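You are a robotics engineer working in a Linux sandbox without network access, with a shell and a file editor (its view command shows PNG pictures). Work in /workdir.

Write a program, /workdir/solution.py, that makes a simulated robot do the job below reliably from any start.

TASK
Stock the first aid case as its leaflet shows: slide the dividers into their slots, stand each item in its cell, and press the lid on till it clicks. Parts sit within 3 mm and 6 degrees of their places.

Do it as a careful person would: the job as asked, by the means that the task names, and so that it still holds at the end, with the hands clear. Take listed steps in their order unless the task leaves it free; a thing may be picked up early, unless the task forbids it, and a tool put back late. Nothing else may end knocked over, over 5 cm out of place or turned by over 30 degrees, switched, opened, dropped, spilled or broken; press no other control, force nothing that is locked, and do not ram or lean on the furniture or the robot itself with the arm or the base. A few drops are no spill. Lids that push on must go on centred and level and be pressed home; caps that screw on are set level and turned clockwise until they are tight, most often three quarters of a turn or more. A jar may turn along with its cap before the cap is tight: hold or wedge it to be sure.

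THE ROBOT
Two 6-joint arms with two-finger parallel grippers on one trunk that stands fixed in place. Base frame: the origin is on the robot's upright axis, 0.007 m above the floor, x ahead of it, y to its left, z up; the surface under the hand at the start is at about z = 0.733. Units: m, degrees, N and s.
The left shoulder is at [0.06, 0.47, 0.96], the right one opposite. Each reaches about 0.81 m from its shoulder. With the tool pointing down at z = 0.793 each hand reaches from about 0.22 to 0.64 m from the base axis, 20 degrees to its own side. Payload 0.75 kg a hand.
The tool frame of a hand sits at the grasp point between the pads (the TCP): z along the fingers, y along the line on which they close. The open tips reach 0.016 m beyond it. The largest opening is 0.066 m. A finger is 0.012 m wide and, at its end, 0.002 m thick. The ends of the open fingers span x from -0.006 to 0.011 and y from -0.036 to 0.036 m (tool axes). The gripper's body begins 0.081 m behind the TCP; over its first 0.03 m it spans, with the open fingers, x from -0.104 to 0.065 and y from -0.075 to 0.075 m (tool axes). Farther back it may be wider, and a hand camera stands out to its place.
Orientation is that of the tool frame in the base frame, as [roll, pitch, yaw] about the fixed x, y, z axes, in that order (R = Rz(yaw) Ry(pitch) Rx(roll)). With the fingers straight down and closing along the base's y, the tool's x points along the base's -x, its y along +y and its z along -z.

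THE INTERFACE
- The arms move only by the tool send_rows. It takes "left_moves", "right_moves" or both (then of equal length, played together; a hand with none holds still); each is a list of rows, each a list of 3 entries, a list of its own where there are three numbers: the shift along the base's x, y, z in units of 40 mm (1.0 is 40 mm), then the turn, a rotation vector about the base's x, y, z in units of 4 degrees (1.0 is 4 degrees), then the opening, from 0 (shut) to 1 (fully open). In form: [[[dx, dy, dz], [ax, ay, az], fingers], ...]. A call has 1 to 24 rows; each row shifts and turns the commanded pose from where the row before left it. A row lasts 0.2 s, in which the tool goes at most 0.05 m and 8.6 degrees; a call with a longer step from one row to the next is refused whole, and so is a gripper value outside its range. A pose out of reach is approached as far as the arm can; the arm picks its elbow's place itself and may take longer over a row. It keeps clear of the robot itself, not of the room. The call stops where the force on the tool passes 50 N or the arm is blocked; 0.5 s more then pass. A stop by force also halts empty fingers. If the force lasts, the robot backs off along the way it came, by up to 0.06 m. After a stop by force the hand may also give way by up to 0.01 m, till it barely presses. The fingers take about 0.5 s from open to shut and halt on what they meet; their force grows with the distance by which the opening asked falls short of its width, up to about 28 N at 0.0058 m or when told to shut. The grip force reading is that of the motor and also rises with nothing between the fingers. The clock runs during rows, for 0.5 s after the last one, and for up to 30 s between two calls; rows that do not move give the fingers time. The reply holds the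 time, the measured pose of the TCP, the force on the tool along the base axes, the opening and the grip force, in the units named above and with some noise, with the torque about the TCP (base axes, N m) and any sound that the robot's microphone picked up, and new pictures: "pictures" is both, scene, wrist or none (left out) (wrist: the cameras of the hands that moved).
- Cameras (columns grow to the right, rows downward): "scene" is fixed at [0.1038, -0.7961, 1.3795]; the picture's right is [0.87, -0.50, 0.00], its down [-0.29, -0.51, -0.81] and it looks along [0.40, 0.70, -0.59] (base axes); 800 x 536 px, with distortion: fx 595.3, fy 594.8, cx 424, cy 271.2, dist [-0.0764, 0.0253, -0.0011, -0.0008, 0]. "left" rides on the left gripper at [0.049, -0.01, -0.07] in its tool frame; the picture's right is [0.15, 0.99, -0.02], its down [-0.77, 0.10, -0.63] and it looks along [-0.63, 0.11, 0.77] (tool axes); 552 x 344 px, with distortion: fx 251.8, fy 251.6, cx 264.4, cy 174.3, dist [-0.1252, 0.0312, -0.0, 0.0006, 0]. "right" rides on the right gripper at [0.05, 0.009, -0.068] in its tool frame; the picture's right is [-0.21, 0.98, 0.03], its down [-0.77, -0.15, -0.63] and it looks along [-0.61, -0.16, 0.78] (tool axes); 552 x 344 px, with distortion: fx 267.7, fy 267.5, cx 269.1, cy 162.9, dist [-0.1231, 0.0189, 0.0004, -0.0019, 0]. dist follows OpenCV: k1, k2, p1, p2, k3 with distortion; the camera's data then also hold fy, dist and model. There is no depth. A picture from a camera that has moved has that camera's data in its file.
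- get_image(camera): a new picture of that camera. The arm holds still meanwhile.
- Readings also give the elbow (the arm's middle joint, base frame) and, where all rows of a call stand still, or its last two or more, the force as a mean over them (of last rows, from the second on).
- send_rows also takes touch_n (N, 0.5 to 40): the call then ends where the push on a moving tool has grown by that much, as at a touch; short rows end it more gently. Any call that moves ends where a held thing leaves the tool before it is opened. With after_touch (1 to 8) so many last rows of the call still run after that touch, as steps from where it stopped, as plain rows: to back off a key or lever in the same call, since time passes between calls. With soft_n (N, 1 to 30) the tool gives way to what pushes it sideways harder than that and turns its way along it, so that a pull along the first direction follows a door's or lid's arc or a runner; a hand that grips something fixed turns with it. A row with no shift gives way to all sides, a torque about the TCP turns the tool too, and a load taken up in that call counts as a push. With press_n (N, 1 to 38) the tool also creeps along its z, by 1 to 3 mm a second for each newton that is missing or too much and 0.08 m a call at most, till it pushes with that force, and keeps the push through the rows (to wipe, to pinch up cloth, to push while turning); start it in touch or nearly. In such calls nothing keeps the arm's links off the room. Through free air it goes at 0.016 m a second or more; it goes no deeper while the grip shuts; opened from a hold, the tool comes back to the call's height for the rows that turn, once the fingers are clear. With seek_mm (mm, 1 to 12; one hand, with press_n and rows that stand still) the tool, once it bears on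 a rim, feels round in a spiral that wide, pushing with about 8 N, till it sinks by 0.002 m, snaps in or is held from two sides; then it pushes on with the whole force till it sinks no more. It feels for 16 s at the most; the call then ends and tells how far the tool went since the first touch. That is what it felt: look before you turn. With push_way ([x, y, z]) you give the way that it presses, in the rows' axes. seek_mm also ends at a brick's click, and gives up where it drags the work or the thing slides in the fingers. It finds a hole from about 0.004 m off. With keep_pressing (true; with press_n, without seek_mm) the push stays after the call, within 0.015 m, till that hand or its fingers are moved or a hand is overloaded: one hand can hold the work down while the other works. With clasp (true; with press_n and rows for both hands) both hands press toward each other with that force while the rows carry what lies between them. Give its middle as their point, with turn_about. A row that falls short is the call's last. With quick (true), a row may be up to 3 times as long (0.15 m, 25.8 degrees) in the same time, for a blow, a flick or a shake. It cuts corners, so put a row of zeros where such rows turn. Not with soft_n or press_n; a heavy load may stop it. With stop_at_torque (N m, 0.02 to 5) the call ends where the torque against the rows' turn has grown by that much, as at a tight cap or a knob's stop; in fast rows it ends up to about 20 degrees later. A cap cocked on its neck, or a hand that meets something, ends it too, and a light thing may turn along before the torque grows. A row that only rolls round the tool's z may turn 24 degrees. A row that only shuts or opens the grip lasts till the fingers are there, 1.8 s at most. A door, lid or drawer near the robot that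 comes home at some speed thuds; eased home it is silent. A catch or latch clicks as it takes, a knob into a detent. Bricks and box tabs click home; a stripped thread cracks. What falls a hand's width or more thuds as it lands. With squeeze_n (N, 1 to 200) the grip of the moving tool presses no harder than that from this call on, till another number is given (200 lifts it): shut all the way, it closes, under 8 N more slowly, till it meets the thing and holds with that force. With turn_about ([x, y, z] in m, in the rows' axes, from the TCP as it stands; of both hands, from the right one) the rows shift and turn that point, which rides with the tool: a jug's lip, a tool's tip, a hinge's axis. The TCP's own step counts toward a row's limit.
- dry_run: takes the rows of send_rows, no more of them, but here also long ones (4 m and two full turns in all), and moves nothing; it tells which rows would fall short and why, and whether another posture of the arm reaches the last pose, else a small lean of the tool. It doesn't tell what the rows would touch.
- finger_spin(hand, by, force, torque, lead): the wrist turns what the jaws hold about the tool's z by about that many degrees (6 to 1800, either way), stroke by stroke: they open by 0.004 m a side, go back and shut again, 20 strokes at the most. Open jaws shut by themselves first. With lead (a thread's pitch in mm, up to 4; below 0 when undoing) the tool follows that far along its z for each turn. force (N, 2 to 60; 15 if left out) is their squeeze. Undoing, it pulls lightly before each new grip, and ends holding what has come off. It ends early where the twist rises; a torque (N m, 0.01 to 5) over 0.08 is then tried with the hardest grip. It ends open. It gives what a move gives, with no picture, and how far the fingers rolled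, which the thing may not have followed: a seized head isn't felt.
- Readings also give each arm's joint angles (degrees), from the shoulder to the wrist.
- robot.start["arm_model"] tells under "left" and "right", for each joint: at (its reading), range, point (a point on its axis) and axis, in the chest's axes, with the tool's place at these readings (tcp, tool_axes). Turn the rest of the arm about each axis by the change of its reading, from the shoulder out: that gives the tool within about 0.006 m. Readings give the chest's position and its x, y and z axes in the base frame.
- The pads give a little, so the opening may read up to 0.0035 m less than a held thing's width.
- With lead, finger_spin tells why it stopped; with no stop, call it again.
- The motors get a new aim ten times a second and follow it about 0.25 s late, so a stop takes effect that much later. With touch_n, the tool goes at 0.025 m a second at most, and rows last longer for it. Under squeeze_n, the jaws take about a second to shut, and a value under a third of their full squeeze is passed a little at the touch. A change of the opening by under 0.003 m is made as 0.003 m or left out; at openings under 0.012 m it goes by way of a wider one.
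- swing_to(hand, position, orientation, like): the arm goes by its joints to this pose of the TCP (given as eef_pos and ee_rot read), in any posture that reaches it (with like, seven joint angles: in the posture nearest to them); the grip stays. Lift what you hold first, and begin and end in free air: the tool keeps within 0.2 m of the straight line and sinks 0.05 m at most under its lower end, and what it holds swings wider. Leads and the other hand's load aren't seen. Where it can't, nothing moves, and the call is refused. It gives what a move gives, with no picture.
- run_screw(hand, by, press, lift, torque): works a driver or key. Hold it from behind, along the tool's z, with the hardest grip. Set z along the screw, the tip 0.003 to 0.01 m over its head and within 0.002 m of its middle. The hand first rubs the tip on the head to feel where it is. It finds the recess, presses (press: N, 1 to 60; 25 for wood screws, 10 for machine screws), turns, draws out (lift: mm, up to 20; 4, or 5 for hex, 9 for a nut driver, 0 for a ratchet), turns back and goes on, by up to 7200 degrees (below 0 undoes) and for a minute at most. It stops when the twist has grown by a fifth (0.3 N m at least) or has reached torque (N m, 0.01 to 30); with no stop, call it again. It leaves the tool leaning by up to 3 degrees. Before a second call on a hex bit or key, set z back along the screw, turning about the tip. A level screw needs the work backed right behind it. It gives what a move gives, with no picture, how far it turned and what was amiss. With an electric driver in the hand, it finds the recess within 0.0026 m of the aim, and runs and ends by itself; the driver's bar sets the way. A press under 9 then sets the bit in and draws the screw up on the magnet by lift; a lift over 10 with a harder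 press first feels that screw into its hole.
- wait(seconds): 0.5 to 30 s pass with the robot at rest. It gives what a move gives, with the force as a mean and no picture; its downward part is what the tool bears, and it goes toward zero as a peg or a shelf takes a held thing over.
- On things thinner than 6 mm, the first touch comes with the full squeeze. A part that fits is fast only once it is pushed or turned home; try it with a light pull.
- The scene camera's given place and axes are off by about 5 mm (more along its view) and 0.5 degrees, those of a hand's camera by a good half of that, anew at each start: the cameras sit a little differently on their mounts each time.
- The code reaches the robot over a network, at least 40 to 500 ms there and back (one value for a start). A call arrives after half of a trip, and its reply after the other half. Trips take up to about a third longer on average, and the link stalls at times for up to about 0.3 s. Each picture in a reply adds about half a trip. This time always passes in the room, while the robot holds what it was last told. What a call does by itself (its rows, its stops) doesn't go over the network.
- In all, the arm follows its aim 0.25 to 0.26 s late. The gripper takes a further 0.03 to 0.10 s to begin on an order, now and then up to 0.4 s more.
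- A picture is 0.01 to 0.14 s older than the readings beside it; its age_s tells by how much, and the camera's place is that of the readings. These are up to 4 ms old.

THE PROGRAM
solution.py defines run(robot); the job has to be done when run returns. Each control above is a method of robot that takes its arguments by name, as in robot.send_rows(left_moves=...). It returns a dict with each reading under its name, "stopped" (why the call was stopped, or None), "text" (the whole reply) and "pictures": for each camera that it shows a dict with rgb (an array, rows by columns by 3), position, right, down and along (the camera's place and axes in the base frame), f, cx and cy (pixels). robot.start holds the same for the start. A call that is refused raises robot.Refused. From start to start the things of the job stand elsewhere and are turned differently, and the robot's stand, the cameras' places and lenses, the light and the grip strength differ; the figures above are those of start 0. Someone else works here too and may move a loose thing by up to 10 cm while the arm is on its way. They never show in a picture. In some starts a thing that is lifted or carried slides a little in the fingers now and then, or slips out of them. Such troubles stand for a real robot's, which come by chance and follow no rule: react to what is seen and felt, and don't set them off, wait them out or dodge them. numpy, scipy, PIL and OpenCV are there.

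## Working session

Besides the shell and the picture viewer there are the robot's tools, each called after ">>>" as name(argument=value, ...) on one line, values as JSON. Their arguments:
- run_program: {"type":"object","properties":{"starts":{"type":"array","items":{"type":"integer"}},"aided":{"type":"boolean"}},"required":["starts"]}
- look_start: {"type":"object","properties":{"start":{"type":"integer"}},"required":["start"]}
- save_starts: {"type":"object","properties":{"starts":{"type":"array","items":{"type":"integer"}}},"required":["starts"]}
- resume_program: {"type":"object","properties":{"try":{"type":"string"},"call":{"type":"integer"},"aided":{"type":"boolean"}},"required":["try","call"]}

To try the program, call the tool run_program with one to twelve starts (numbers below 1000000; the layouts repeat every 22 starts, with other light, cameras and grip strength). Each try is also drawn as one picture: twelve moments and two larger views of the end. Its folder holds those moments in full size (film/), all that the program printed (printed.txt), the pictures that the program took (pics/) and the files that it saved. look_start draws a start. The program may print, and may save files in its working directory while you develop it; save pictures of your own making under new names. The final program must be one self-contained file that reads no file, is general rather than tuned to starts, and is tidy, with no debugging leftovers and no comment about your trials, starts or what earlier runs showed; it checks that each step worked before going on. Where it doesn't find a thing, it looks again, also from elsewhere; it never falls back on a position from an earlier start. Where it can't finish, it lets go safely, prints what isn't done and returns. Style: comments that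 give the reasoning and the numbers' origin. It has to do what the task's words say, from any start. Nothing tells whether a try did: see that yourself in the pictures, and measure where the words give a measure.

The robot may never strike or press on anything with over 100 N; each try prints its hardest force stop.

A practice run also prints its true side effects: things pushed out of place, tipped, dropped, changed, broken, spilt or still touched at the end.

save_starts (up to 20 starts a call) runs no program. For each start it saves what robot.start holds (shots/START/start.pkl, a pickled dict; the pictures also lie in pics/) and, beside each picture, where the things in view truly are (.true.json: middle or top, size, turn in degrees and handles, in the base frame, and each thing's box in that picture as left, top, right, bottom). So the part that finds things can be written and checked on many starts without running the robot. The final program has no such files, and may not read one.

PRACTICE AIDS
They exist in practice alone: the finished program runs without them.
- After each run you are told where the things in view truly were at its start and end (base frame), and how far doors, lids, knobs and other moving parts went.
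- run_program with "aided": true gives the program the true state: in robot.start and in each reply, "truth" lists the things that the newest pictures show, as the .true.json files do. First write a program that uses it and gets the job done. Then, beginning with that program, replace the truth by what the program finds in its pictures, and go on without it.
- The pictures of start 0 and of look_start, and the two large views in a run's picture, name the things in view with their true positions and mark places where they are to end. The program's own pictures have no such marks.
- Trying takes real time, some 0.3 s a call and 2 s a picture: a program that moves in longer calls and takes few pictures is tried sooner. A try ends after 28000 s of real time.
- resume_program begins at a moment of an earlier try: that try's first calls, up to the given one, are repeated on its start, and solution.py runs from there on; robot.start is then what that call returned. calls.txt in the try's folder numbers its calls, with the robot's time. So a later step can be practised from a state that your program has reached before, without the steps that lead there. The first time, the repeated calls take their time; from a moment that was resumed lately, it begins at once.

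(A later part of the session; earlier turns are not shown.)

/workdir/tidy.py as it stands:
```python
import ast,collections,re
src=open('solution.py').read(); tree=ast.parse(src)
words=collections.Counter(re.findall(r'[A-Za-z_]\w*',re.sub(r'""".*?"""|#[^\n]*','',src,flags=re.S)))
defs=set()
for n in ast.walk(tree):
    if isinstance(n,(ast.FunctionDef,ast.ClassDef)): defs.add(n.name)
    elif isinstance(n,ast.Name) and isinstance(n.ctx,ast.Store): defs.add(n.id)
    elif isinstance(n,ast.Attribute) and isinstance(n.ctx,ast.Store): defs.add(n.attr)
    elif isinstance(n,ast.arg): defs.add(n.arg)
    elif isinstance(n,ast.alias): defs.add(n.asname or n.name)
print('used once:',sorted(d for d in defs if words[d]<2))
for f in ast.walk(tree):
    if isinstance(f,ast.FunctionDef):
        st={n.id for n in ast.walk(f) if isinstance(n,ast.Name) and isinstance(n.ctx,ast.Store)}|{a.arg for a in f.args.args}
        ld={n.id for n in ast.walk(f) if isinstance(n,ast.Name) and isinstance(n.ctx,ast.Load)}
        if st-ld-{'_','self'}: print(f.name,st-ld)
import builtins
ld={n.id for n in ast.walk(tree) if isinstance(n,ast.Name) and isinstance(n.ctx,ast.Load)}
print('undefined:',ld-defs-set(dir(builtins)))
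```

```bash
cd /workdir && ls -la && cat build.sh && cmp solution.py final_v4.py && echo same && diff -r src src_v6 | head -300
```

```text
total 14080
drwxr-xr-x  16 agent agent     4096 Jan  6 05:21 .
drwxr-xr-x  22 root  root      4096 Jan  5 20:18 ..
drwxr-xr-x   2 agent agent     4096 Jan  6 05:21 __pycache__
-rw-r--r--   1 agent agent     1070 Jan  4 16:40 ana6.py
-rw-r--r--   1 agent agent      937 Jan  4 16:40 ana7.py
-rw-r--r--   1 agent agent     1789 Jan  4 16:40 ana8.py
-rw-r--r--   1 agent agent     2009 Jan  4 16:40 ana9.py
-rw-r--r--   1 agent agent   146379 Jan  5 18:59 be2.pkl
-rw-r--r--   1 agent agent   164296 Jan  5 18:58 be2_a.pkl
-rw-r--r--   1 agent agent      795 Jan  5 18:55 bset.py
-rwxr-xr-x   1 agent agent      223 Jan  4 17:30 build.sh
drwxr-xr-x   2 agent agent     4096 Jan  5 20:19 cal
-rw-r--r--   1 agent agent   239399 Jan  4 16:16 cal0.pkl
-rw-r--r--   1 agent agent   239781 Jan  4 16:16 cal10.pkl
-rw-r--r--   1 agent agent   239170 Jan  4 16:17 cal16.pkl
-rw-r--r--   1 agent agent      389 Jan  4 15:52 cam.py
-rw-r--r--   1 agent agent 11266679 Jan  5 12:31 col.pkl
-rw-r--r--   1 agent agent      153 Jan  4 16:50 data.py
-rw-r--r--   1 agent agent     4188 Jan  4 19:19 dev.py
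-rw-r--r--   1 agent agent   123873 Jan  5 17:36 dev_v3.py
-rw-r--r--   1 agent agent     1612 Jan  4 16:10 dev_view.py
-rw-r--r--   1 agent agent     1585 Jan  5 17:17 e059.txt
-rw-r--r--   1 agent agent     1566 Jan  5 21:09 e066.txt
-rw-r--r--   1 agent agent     1745 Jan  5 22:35 e068.txt
-rw-r--r--   1 agent agent     6128 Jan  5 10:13 e1.py
-rw-r--r--   1 agent agent      450 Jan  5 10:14 e2.py
-rw-r--r--   1 agent agent      318 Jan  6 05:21 e233.txt
-rw-r--r--   1 agent agent     1839 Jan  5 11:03 e3.py
-rw-r--r--   1 agent agent      650 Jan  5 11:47 e4.py
drwxr-xr-x   2 agent agent     4096 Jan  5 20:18 e5
-rw-r--r--   1 agent agent     1329 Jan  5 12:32 e5.py
-rw-r--r--   1 agent agent      309 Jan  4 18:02 ed.py
-rw-r--r--   1 agent agent     1079 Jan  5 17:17 endcheck.py
-rw-r--r--   1 agent agent     2336 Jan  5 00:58 ev.py
-rw-r--r--   1 agent agent     1350 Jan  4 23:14 exp1.py
-rw-r--r--   1 agent agent     2731 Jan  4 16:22 exp2.py
-rw-r--r--   1 agent agent     1313 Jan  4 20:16 exp_b.py
-rw-r--r--   1 agent agent     3700 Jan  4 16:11 exp_cal.py
-rw-r--r--   1 agent agent      424 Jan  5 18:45 exp_firm.py
-rw-r--r--   1 agent agent     2381 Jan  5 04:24 exp_pinch.py
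-rw-r--r--   1 agent agent     3094 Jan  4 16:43 exp_survey.py
-rw-r--r--   1 agent agent   108118 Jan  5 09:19 final_v2.py
-rw-r--r--   1 agent agent   112354 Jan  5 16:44 final_v3.py
-rw-r--r--   1 agent agent   113716 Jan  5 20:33 final_v4.py
-rw-r--r--   1 agent agent     2595 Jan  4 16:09 fing.py
-rw-r--r--   1 agent agent     5759 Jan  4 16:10 fitcase.py
-rw-r--r--   1 agent agent     3343 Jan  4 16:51 fitfinger.py
-rw-r--r--   1 agent agent        2 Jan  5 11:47 force.txt
-rw-r--r--   1 agent agent      900 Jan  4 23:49 fr.py
-rw-r--r--   1 agent agent   161047 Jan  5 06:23 glare.pkl
-rw-r--r--   1 agent agent    57086 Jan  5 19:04 hold2.pkl
-rw-r--r--   1 agent agent    45302 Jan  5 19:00 jolt2.pkl
-rw-r--r--   1 agent agent      609 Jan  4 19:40 jt.py
-rw-r--r--   1 agent agent     1219 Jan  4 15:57 kin.py
-rwxr-xr-x   1 agent agent      157 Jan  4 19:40 lg.sh
-rw-r--r--   1 agent agent   428614 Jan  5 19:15 m.jpg
-rw-r--r--   1 agent agent        2 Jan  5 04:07 method.txt
-rw-r--r--   1 agent agent      730 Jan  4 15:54 mont.py
-rw-r--r--   1 agent agent     7437 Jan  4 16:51 mounts.pkl
-rw-r--r--   1 agent agent     2245 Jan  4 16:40 old_chain.py
-rw-r--r--   1 agent agent    11035 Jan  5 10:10 oval2.pkl
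drwxr-xr-x   2 agent agent     4096 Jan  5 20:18 pics
-rw-r--r--   1 agent agent    17467 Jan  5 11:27 place.pkl
-rw-r--r--   1 agent agent      623 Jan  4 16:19 plot.py
-rw-r--r--   1 agent agent     1326 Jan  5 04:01 probe.py
-rw-r--r--   1 agent agent      516 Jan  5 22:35 probe233.py
-rw-r--r--   1 agent agent   115002 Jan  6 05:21 probe_narrow.py
-rw-r--r--   1 agent agent      434 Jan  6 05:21 probe_tail.py
-rw-r--r--   1 agent agent     1255 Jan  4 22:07 rel.py
-rw-r--r--   1 agent agent      768 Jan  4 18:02 replay.py
-rw-r--r--   1 agent agent       58 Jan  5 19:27 resume.txt
drwxr-xr-x 254 agent agent    12288 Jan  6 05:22 runs
drwxr-xr-x  62 agent agent     4096 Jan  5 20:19 shots
-rw-r--r--   1 agent agent     1886 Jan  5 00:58 sm.py
-rw-r--r--   1 agent agent   113716 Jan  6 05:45 solution.py
drwxr-xr-x   2 agent agent     4096 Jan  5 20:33 src
drwxr-xr-x   2 agent agent     4096 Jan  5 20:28 src_v2
drwxr-xr-x   2 agent agent     4096 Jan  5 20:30 src_v3
drwxr-xr-x   2 agent agent     4096 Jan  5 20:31 src_v4
drwxr-xr-x   2 agent agent     4096 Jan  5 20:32 src_v5
drwxr-xr-x   2 agent agent     4096 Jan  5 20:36 src_v6
drwxr-xr-x   3 agent agent     4096 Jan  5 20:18 start0
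-rw-r--r--   1 agent agent        3 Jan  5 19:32 stop_at.txt
-rw-r--r--   1 agent agent      452 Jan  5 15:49 t.py
-rw-r--r--   1 agent agent     1308 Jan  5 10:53 t_adj.py
-rw-r--r--   1 agent agent     2036 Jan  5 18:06 t_after.py
-rw-r--r--   1 agent agent      836 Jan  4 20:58 t_b2.py
-rw-r--r--   1 agent agent      981 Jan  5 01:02 t_b3.py
-rw-r--r--   1 agent agent     1768 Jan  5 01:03 t_b4.py
-rw-r--r--   1 agent agent     1171 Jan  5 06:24 t_b5.py
-rw-r--r--   1 agent agent     1363 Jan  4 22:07 t_band.py
-rw-r--r--   1 agent agent     1282 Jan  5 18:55 t_be1.py
-rw-r--r--   1 agent agent      947 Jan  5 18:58 t_be2.py
-rw-r--r--   1 agent agent      407 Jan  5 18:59 t_be3.py
-rw-r--r--   1 agent agent     1802 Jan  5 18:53 t_bend.py
-rw-r--r--   1 agent agent     1422 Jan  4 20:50 t_best.py
-rw-r--r--   1 agent agent     1816 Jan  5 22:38 t_bias.py
-rw-r--r--   1 agent agent     1543 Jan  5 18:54 t_bset.py
-rw-r--r--   1 agent agent     1068 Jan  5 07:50 t_budget.py
-rw-r--r--   1 agent agent     1846 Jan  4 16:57 t_case.py
-rw-r--r--   1 agent agent     1045 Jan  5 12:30 t_col.py
-rw-r--r--   1 agent agent      720 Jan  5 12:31 t_col2.py
-rw-r--r--   1 agent agent      413 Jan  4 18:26 t_div.py
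-rw-r--r--   1 agent agent      744 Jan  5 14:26 t_dt2.py
-rw-r--r--   1 agent agent      591 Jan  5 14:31 t_dt3.py
-rw-r--r--   1 agent agent      663 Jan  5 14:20 t_dtilt.py
-rw-r--r--   1 agent agent      843 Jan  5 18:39 t_dv.py
-rw-r--r--   1 agent agent     1281 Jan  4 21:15 t_face.py
-rw-r--r--   1 agent agent      854 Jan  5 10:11 t_feel.py
-rw-r--r--   1 agent agent      889 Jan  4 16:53 t_fing.py
-rw-r--r--   1 agent agent      885 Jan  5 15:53 t_gap.py
-rw-r--r--   1 agent agent     1130 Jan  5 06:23 t_glare.py
-rw-r--r--   1 agent agent      650 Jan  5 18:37 t_grip.py
-rw-r--r--   1 agent agent     2196 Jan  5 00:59 t_hand.py
-rw-r--r--   1 agent agent     1656 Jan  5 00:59 t_hand2.py
-rw-r--r--   1 agent agent      860 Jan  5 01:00 t_hand3.py
-rw-r--r--   1 agent agent      763 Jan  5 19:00 t_hold.py
-rw-r--r--   1 agent agent      588 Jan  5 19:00 t_hold1.py
-rw-r--r--   1 agent agent     1804 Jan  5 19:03 t_hold2.py
-rw-r--r--   1 agent agent     1515 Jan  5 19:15 t_hold3.py
-rw-r--r--   1 agent agent     2628 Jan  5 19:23 t_hold4.py
-rw-r--r--   1 agent agent     2509 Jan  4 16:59 t_items.py
-rw-r--r--   1 agent agent     1731 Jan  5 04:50 t_jolt.py
-rw-r--r--   1 agent agent     1667 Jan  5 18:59 t_jolt2.py
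-rw-r--r--   1 agent agent      981 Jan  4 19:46 t_k.py
-rw-r--r--   1 agent agent      435 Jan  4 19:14 t_l.py
-rw-r--r--   1 agent agent     1830 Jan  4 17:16 t_leaf.py
-rw-r--r--   1 agent agent     1887 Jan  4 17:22 t_leaf2.py
-rw-r--r--   1 agent agent     1122 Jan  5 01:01 t_leaf3.py
-rw-r--r--   1 agent agent     1005 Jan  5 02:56 t_leaf4.py
-rw-r--r--   1 agent agent     1302 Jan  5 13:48 t_lever.py
-rw-r--r--   1 agent agent     1357 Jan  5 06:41 t_lid.py
-rw-r--r--   1 agent agent     1396 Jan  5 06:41 t_lid2.py
-rw-r--r--   1 agent agent      995 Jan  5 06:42 t_lid3.py
-rw-r--r--   1 agent agent     1082 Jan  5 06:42 t_lid4.py
-rw-r--r--   1 agent agent     1366 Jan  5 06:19 t_lidshift.py
-rw-r--r--   1 agent agent      831 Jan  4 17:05 t_map.py
-rw-r--r--   1 agent agent     1171 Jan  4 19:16 t_map2.py
-rw-r--r--   1 agent agent      471 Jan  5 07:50 t_one.py
-rw-r--r--   1 agent agent     2341 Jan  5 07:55 t_order.py
-rw-r--r--   1 agent agent     1127 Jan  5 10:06 t_oval.py
-rw-r--r--   1 agent agent     1293 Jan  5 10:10 t_oval2.py
-rw-r--r--   1 agent agent      805 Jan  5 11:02 t_oval3.py
-rw-r--r--   1 agent agent      686 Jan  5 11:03 t_oval4.py
-rw-r--r--   1 agent agent     3260 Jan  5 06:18 t_place.py
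-rw-r--r--   1 agent agent     1590 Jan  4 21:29 t_plan.py
-rw-r--r--   1 agent agent     1910 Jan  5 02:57 t_plan2.py
-rw-r--r--   1 agent agent     1105 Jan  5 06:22 t_press.py
-rw-r--r--   1 agent agent      823 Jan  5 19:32 t_raised.py
-rw-r--r--   1 agent agent     1059 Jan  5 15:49 t_roll.py
-rw-r--r--   1 agent agent     1262 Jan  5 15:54 t_roll2.py
-rw-r--r--   1 agent agent      908 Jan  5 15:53 t_roll3.py
-rw-r--r--   1 agent agent     1332 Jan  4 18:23 t_round.py
-rw-r--r--   1 agent agent     2004 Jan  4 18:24 t_round2.py
-rw-r--r--   1 agent agent     1449 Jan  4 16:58 t_shape.py
-rw-r--r--   1 agent agent     1465 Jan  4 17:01 t_shape2.py
-rw-r--r--   1 agent agent      779 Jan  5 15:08 t_short.py
-rw-r--r--   1 agent agent     1953 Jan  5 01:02 t_snap.py
-rw-r--r--   1 agent agent      715 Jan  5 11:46 t_state.py
-rw-r--r--   1 agent agent     2021 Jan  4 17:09 t_station.py
-rw-r--r--   1 agent agent     1511 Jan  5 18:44 t_still.py
-rw-r--r--   1 agent agent     1309 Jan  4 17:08 t_tray.py
-rw-r--r--   1 agent agent      855 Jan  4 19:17 t_tray2.py
-rw-r--r--   1 agent agent     1271 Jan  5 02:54 t_tray3.py
-rw-r--r--   1 agent agent      830 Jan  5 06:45 t_wide.py
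-rw-r--r--   1 agent agent     1025 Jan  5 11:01 t_z.py
-rw-r--r--   1 agent agent     7667 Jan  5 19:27 tail_dev.py
-rw-r--r--   1 agent agent     1112 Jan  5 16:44 tidy.py
-rw-r--r--   1 agent agent     1189 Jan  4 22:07 tk.py
-rw-r--r--   1 agent agent     1388 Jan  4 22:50 tq.py
-rw-r--r--   1 agent agent     1220 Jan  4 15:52 tr.py
drwxr-xr-x   2 agent agent     4096 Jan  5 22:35 v
#!/bin/sh
# build.sh dev | final
cd /workdir
if [ "$1" = final ]; then cat src/*.py | grep -v '#DEV$' > solution.py; else cat src/*.py tail_dev.py $2 > solution.py; fi
python3 -m py_compile solution.py && wc -l solution.py
same
diff -r src/50_bench.py src_v6/50_bench.py
61,64d60
<     def withdraw(self):
<         for arm in list(self.at_work):
<             self.park(arm)
< 
219c215,216
<         self.withdraw()
---
>         for arm in list(self.at_work):
>             self.park(arm)
diff -r src/60_job.py src_v6/60_job.py
257,258c257
<             # Glare on the lid can hide the case. In the end the other hand's sighting, good to 2 mm, then has to do.
<             if (case := self.sight_both(arm.view(), case, sure=number == 3 and arm.held.kind is LID)) is not None:
---
>             if (case := self.sight_both(arm.view(), case)) is not None:
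262c261
<     def sight_both(self, view, case, sure=False):
---
>     def sight_both(self, view, case):
270,271c269
<         gone = not sure and fit.support < 0.35 and fit.count > 60
<         if gone or np.linalg.norm(arm.held.middle - before.middle) > 4 * MM:
---
>         if np.linalg.norm(arm.held.middle - before.middle) > 4 * MM or fit.support < 0.35 and fit.count > 60:
398,411d395
<     def leave_lid(self, arm):
<         """Pressing drives the fingers down past the handle, where one could hook it; so they open wide.
< 
<         The weight of a hooked case would hold the soft arm back on its way up.
<         """
<         low = arm.tool
<         for opening in 50 * MM, OPEN:
<             arm.opening = opening
<             self.let_go(arm)
<             if arm.miss(low)[1] > 0.028:
<                 return
<             arm.feel(low)
<         raise Stuck('the hand does not come free of the handle')
< 
485,489c469,471
<         self.seated[seat], move.arm.tried = move.arm.held.at(target), []
<         if seat.kind is LID:
<             self.leave_lid(move.arm)
<         else:
<             self.let_go(move.arm)
---
>         self.seated[seat] = self.let_go(move.arm).at(target)
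>         move.arm.tried = []
>         if seat.kind is not LID:
541,542c523
<         job.withdraw()
<         print('The case is stocked, its lid has clicked home, and the hands are clear.')
---
>         print('The case is stocked and its lid has clicked home.')
544c525
<         left = ', '.join(seat.name for seat in job.empty_seats) or ('nothing' if job.seats else 'everything')
---
>         left = ', '.join(seat.name for seat in job.empty_seats) or 'everything'
546,548c527,531
<         for step in job.free_hands, job.withdraw:
<             with contextlib.suppress(Stuck):
<                 step()
---
>         with contextlib.suppress(Stuck):
>             job.free_hands()
>     for arm in list(job.at_work):
>         with contextlib.suppress(Stuck):
>             job.park(arm)
```

```bash
cd /workdir && sed -n 215,560p src/60_job.py
```

```text
                fits.append((fit, fit.support - fits[1][0].support - 0.06))
        if max(fit.support for fit, _ in fits[1:]) < 0.6:
            frames = [raised(guess.frame, -drop * MM) for drop in (8, 16, 24, 32)]
            frames += [view.tool @ pose(TIP + (0, 0, z * MM), (0, turn * DEG, 0)) @ pose(-TIP) @ arm.held.frame
                       for turn in range(-30, 31, 10) for z in (0, 8)]
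            fits += [(best_fit(guess.at(frame), [view], hiders, 1.5 * freedom * SLID), -0.1) for frame in frames]
        fit = likeliest(fits)
        show('held', fit)  #DEV
        note('   in hand', mmdeg(step_to(np.eye(4), inverse(guess.frame) @ fit.thing.frame)))  #DEV
        if fit.confirmed:
            arm.held = arm.held.at(inverse(view.tool) @ fit.thing.frame)

    def vantage(self, arm, tool):
        """A pose near this one, turned alike, from which much of the case shows past the hand and its load."""
        steps = np.linspace(-1, 1, 7) * (0.09 + arm.held.size[1] * 0.6)
        shifts = np.array(list(itertools.product(steps, steps, (0.012, 0.05))))
        tools = np.array([pose(shift) @ tool for shift in shifts])
        usable = (arm.chain.slack(tools) > 0) & (self.terrain().clearance(tools, arm.skin(arm.gap)) > 0.01)
        costs = np.sum((shifts / 0.15) ** 2, 1) + strain(arm, 2 * arm.held.weight, tools)
        view, best = copy.copy(arm.last_view), (np.inf, raised(tool, 0.012))
        view.gap = arm.gap
        for cost, tool in sorted(zip(costs[usable], tools[usable]), key=lambda entry: entry[0]):
            if cost + 0.2 < best[0]:
                view.refresh(tool)
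                outline = Outline(view, self.case, [*self.hiders(self.case), arm.held.sign.at(tool @ arm.held.frame)])
                best = min(best, (cost + 150 / (outline.count + 1), tool), key=lambda entry: entry[0])
        return best[1]

    def hover(self, arm, seat, target):
        """Brings the held part to the target over its seat, and returns the case's pose as seen from there."""
        for number in range(4):
            self.travel(arm, self.vantage(arm, self.case.frame @ target @ inverse(arm.held.frame)), pictures='wrist')
            self.sight_held(arm.view())
            case = self.sight_case(arm.last_view)
            if case is None and number % 2 == 0:        # the other hand has a free view
                self.find_case()
                self.bring_case()
                continue
            case = self.case.frame if case is None else case
            if not self.has_room(arm, raised(case @ seat @ inverse(arm.held.frame), 8 * MM)):
                break
            self.travel(arm, case @ target @ inverse(arm.held.frame), pace=0.02, pictures='wrist')
            # Glare on the lid can hide the case. In the end the other hand's sighting, good to 2 mm, then has to do.
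            if (case := self.sight_both(arm.view(), case, sure=number == 3 and arm.held.kind is LID)) is not None:
                return case
        raise Mishap(f'the {arm.held.name} cannot be put in as it is held')

    def sight_both(self, view, case, sure=False):
        """Refines the case's pose by what little shows of it; None if it or the held part has shifted."""
        arm, before = view.arm, view.arm.held
        self.sight_held(view)
        part = arm.held.sign.at(view.tool @ arm.held.frame)
        fit = best_fit(CASE.at(case), [view], [*self.tracker.contents(case), part], 0.3 * JOLTED)
        show('near', fit)  #DEV
        compare(part, fit.thing.frame)  #DEV
        gone = not sure and fit.support < 0.35 and fit.count > 60
        if gone or np.linalg.norm(arm.held.middle - before.middle) > 4 * MM:
            note('SHIFTED')  #DEV
            arm.held = before
            return None
        return fit.thing.frame if fit.support > 0.5 and fit.count > 40 else case

    def slide_in(self, arm, seat):
        """A divider has 0.6 mm of play lengthwise and no lead-in, which is less than the arm errs.

        So it goes in by one corner, is drawn against that end of the slot, and is then set level.
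        """
        def tilted(end, angle, inward, upward):
            corner = np.array([0, end * DIVIDER.size[1] / 2, 0])
            shift = np.array([0, end * (0.65 - inward), RIM - FLOOR + upward]) * MM
            return seat @ pose(corner + shift, (-end * angle * DEG, 0, 0)) @ pose(-corner)

        def ease(end):
            """The corner on the camera's side goes first, unless the other is easier to reach."""
            slack = arm.chain.slack(self.case.frame @ tilted(end, 8, 0, 0) @ inverse(arm.held.frame))
            return min(slack, 0), end * arm.held.frame[0, 1]

        def sunk():
            return RIM * MM - carry(inverse(case) @ arm.tool @ arm.held.frame, DIVIDER.corners)[:, 2].min()

        for inward in (2.7, 4, 1.5, 2.7, 5):
            end = max((1, -1), key=ease)
            case = self.hover(arm, seat, tilted(end, 8, inward, 9))
            tools = [case @ tilted(end, *step) @ inverse(arm.held.frame) for step in (
                (8, inward, 4), (8, inward, -9), (7, inward - 4, -12), (0, inward - 4.5, -16), (0, 0, -31))]
            arm.move(tools[0], pace=0.01)
            arm.settle(tools[0], 1.5 * MM, 4 * MM)
            arm.move(tools[1], pace=0.006, free=False)
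            note('   corner %.1f' % (sunk() / MM), mmdeg(step_to(tools[1], arm.tool)))  #DEV
            if sunk() > 3 * MM:
                arm.move(*tools[2:4], pace=0.004, free=False)
                note('   half %.1f' % (sunk() / MM), mmdeg(step_to(tools[3], arm.tool)))  #DEV
                if sunk() > 9 * MM:
                    arm.move(tools[4], pace=0.008, free=False)
                    note('   down %.1f' % (sunk() / MM), mmdeg(step_to(tools[4], arm.tool)))  #DEV
                    return
            arm.move(raised(arm.tool, sunk() + 15 * MM), pace=0.008, free=False)
        raise Mishap('the divider does not go into its slot')

    @staticmethod
    def lower(arm, frame):
        """Whether the held item gets right to the floor; a bottle that falls by only 2 mm rocks out of place."""
        down = raised(frame @ inverse(arm.held.frame), -2 * MM)
        arm.move(raised(down, 9 * MM), down, pace=0.006, free=False)
        note('      lower', mmdeg(step_to(down, arm.tool)))  #DEV
        arm.settle(down, 0.9 * MM, 3 * MM, free=False)
        return arm.miss(down)[1] < 9 * MM

    def stand_in(self, arm, seat):
        """Lowers the item in stages from above its neighbours, with a last look when it is in its cell.

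        A thin box swings in the fingers at a touch, so in an end cell it keeps off the divider's tab.
        """
        outward = 3 * np.sign(seat[0, 3]) * (abs(seat[0, 3]) > (UNITS / 2 - 0.75) * PITCH * MM)
        for _ in range(3):
            case = self.hover(arm, seat, raised(seat, 80 * MM))
            high, over, past, inside = (case @ pose(np.multiply(step, MM)) @ seat @ inverse(arm.held.frame)
                                        for step in ((outward, 0, 76), (outward, 0, 54), (0, 0, 35), (0, 0, 15)))
            arm.move(high, pace=0.012)
            if arm.feel(over):
                arm.settle(over, 1.4 * MM, 4 * MM)
                if arm.feel(past) and arm.feel(inside, pictures='wrist'):
                    if (case := self.sight_both(arm.view(), case)) is not None and self.lower(arm, case @ seat):
                        return
            arm.move(raised(past, 55 * MM), pace=0.012, free=False)
        raise Mishap(f'the {arm.held.name} does not go into its cell')

    def shift(self, move):
        """Betters an item's place without lifting it out of its cell, so that it can neither catch nor fall."""
        self.take(move, lift=9 * MM)
        self.lower(move.arm, self.taken_from[0] @ inverse(move.origin) @ move.goal)

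    def put_on(self, arm, seat):
        """The lid fits as closely, so it is hooked over one corner, drawn against it and set level.

        That corner goes down by half of the 9 mm from the rim to the flange, lest it catch outside the flange.
        It is the one nearest the shoulder, which then only has to sink; so far out it may be too weak to lift.
        """
        def tilted(share, outward, upward):
            corner, shift = np.array([0.128 * x, 0.067 * y, 0]), np.array([outward * x, outward * y, upward]) * MM
            return seat @ pose(corner + shift, share * DEG * np.array([-3 * y, 1.6 * x, 0])) @ pose(-corner)

        x, y, _ = np.sign(carry(inverse(self.case.frame @ seat), arm.chain.shoulder))
        arm.heard = ''
        for outward, height in ((2.2, 4), (3.5, 4), (1.2, 2), (2.2, 5.5)):
            case = self.hover(arm, seat, tilted(1, 0, 60))
            high, round_items, over, hooked, *rest = (case @ tilted(*step) @ inverse(arm.held.frame) for step in (
                (1, 0, 55), (1, 0, 32), (1, outward, 14), (1, outward, height),
                (1, -2, height - 1), (0, -1.5, -1), (0, 0, -4)))
            arm.move(high, pace=0.012)
            if arm.feel(round_items) and arm.feel(over):
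                arm.settle(over, 1.5 * MM, 2 * MM)
                arm.feel(hooked, pace=0.005)
                arm.settle(hooked, 1.5 * MM, 2.5 * MM, free=False)
                for tool in rest:
                    note('   lid', mmdeg(step_to(np.eye(4), inverse(case @ seat) @ arm.tool @ arm.held.frame)), arm.force)  #DEV
                    arm.feel(tool, pace=0.005)
                note('   lid', mmdeg(step_to(np.eye(4), inverse(case @ seat) @ arm.tool @ arm.held.frame)), arm.force)  #DEV
                if np.all(arm.miss(rest[-1]) < (6 * MM, 11 * MM)):      # its edge is past the rim
                    arm.press((12, 22, 29, 34, 38, 41, 44), until=lambda: arm.clicked)
            if arm.clicked:
                return
            note('LID FAILED')  #DEV
            arm.move(high, pace=0.008, free=False)
            self.check_items()
        raise Mishap('the lid does not click home')

    def set_down(self, arm, frame):
        """Puts the held part down at this pose on the table."""
        note('SET DOWN', brief(frame))  #DEV
        tool = frame @ inverse(arm.held.frame)
        self.travel(arm, raised(tool, 0.04))
        for height in (0.015, -0.001):
            arm.feel(raised(tool, height), pace=0.006)
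        self.loose.append(self.let_go(arm).at(frame))

    @staticmethod
    def let_go(arm):
        part = arm.held
        arm.release()
        arm.move(raised(arm.tool, 0.04), pace=0.01)
        return part

    def leave_lid(self, arm):
        """Pressing drives the fingers down past the handle, where one could hook it; so they open wide.

        The weight of a hooked case would hold the soft arm back on its way up.
        """
        low = arm.tool
        for opening in 50 * MM, OPEN:
            arm.opening = opening
            self.let_go(arm)
            if arm.miss(low)[1] > 0.028:
                return
            arm.feel(low)
        raise Stuck('the hand does not come free of the handle')

    def sight_seated(self, part, views):
        """The part as these views have it; they and the part are in the case's frame."""
        others = [CASE.at(np.eye(4)), *(other for other in self.seated.values() if other is not part)]
        if part.dented:
            return blended_fit(part, DENTS, views, others, IN_SEAT)
        close = Fit(part, views, others, IN_SEAT, (2, 2))       # print can't lead this astray
        fits = [(close, 0), (best_fit(part, views, others, IN_SEAT), 0)]
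        if part.kind is DIVIDER:        # it may have caught on its way down and slid in the fingers
            fits += [(best_fit(part.at(raised(part.frame, up * MM)), views, others, TUMBLED), -0.2) for up in (10, 20)]
        return likeliest(fits)

    def inspect(self, arm, seats, distance, leeway=0.0):
        """Checks in two or three views that the parts sit well. The others are loose again, or missing.

        The views err by up to a millimetre, and the lid's snap can shift an item by as much. So at first much
        less is allowed than the task does; but a slot holds its divider, and a dented roll is hard to better.
        """
        def passes(seat):
            if seat.kind in ITEMS and self.tries[seat] <= FORCE * seat.soft and not leeway: return False  #DEV
            allowed = (1.5 + 0.25 * self.tries[seat] + 0.5 * (seat.kind is DIVIDER) + 0.3 * seat.soft) * MM + leeway
            return len(views) > 1 and sits(fits[seat], seat, min(allowed, TOLERANCE) - 0.3 * MM * (3 - len(views)))

        views, fits = [], {}
        place = carry(self.case.frame, np.mean([seat.middle for seat in seats], 0))
        for view in self.looks(arm, place, distance, ((25, 30, -30), (15, -45, 15), (35, 0, 30))):
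            if (case := self.sight_case(view)) is None:
                self.find_case()
                continue
            view.refresh(inverse(case) @ view.tool)
            views.append(view)
            for seat in seats:
                fits[seat] = self.sight_seated(self.seated[seat], views)
                show('after', fits[seat])  #DEV
                note('   SEAT', seat.name, mmdeg(np.r_[fits[seat].thing.middle - seat.middle, step_to(self.seated[seat].frame, fits[seat].thing.frame)[3:]]), 's%.2f c%.2f' % (fits[seat].support, fits[seat].colouring))  #DEV
                compare(fits[seat].thing.at(case @ fits[seat].thing.frame), case)  #DEV
            seats = list(itertools.filterfalse(passes, seats))
            if not seats:
                return
        for seat in filter(fits.get, seats):
            note('UNSEATED', seat.name)  #DEV
            del self.seated[seat]
            if (fit := fits[seat]).confirmed:
                self.loose.append(fit.thing.at(self.case.frame @ fit.thing.frame))
                if sits(fit, seat, TOLERANCE) and np.isinf(self.direct_move(seat).cost):    # it will do, and must
                    self.loose.pop()
                    self.seated[seat] = fit.thing

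    def check_items(self):
        """Makes sure that none has been pushed aside since it was put in."""
        items = [seat for seat in self.seats if seat.kind in ITEMS]
        self.inspect(self.free_arms[0], items, 0.28, leeway=0.3 * MM)
        if not all(seat in self.seated for seat in items):
            raise Mishap(f'the {self.empty_seats[0].name} has shifted in its cell')

    def stock(self, seat):
        """Moves one part to the seat or toward it."""
        self.free_hands()
        self.search(self.at_work[0].tool[:3, 3])
        self.unseen = []
        self.bring_case()
        if seat.kind is LID:
            self.check_items()
        move = self.choose(seat)
        target = inverse(self.case.frame) @ move.goal
        move.arm.tried += [move.origin @ move.grip, move.goal @ move.grip]
        if is_near(move.thing.at(move.origin), move.goal):
            self.shift(move)
        else:
            self.take(move)
            if not move.last:
                self.set_down(move.arm, move.goal)
                return
            {DIVIDER: self.slide_in, LID: self.put_on}.get(seat.kind, self.stand_in)(move.arm, target)
        self.seated[seat], move.arm.tried = move.arm.held.at(target), []
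        if seat.kind is LID:
            self.leave_lid(move.arm)
        else:
            self.let_go(move.arm)
            self.inspect(move.arm, [seat], 0.2)

    def put_back(self, arm):
        """Where it was taken. If it has swung too far for that, the hand goes back as it came."""
        frame, tool = self.taken_from
        if not self.has_room(arm, raised(frame, 8 * MM) @ inverse(arm.held.frame)):
            feet = [carry(stand, arm.held.corners)[:, 2].min() for stand in (frame, tool @ arm.held.frame)]
            frame = raised(tool, max(0, feet[0] - feet[1])) @ arm.held.frame
        self.set_down(arm, frame)

    def free_hands(self):
        """Puts back what a hand holds, and lifts the fingers clear."""
        for arm in self.arms:
            if arm.held:
                self.put_back(arm)
            elif arm.tool[2, 3] < self.tracker.table + 0.11:
                self.let_go(arm)

    def work(self):
        if self.seats: self.survey = bool  #DEV
        if not any(attempt(self.survey) for _ in range(3)):
            raise Stuck('the things on the table cannot be made out')
        while self.empty_seats:
            checkpoint(self)  #DEV
            seat = self.next_seat()
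            self.tries[seat] += 1
            if self.tries[seat] > 10:
                raise Stuck(f'the {seat.name} would not go into its place')
            if self.tries[seat] == 1:
                self.left.tried, self.right.tried = [], []
            if self.tries[seat] % 3 == 0:       # another place for the case may help
                self.stations.clear()
            attempt(self.stock, seat)


def attempt(step, *arguments):
    """Whether the step gets through without a mishap."""
    try:
        step(*arguments)
    except Mishap as mishap:
        note('MISHAP', mishap)  #DEV
        print(f'Trying again, as {mishap}.')
        return False
    return True


def run(robot):
    job = Job(robot)
    job = restore(job, robot)  #DEV
    try:
        job.work()
        job.withdraw()
        print('The case is stocked, its lid has clicked home, and the hands are clear.')
    except Stuck as trouble:
        left = ', '.join(seat.name for seat in job.empty_seats) or ('nothing' if job.seats else 'everything')
        print(f'Not done, as {trouble}. Still to be put in place: {left}.')
        for step in job.free_hands, job.withdraw:
            with contextlib.suppress(Stuck):
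                step()
```

```bash
cd /workdir && ./build.sh final && python3 tidy.py; awk 'length>120' solution.py | head; grep -n 'note(\|show(\|compare(\|DEV\|open(' solution.py | head; cp solution.py final_v5.py; [ -d src_v7 ] || cp -r src src_v7
```

```text
2173 solution.py
used once: ['run']
undefined: {'refusal', 'mishap', 'trouble'}
```

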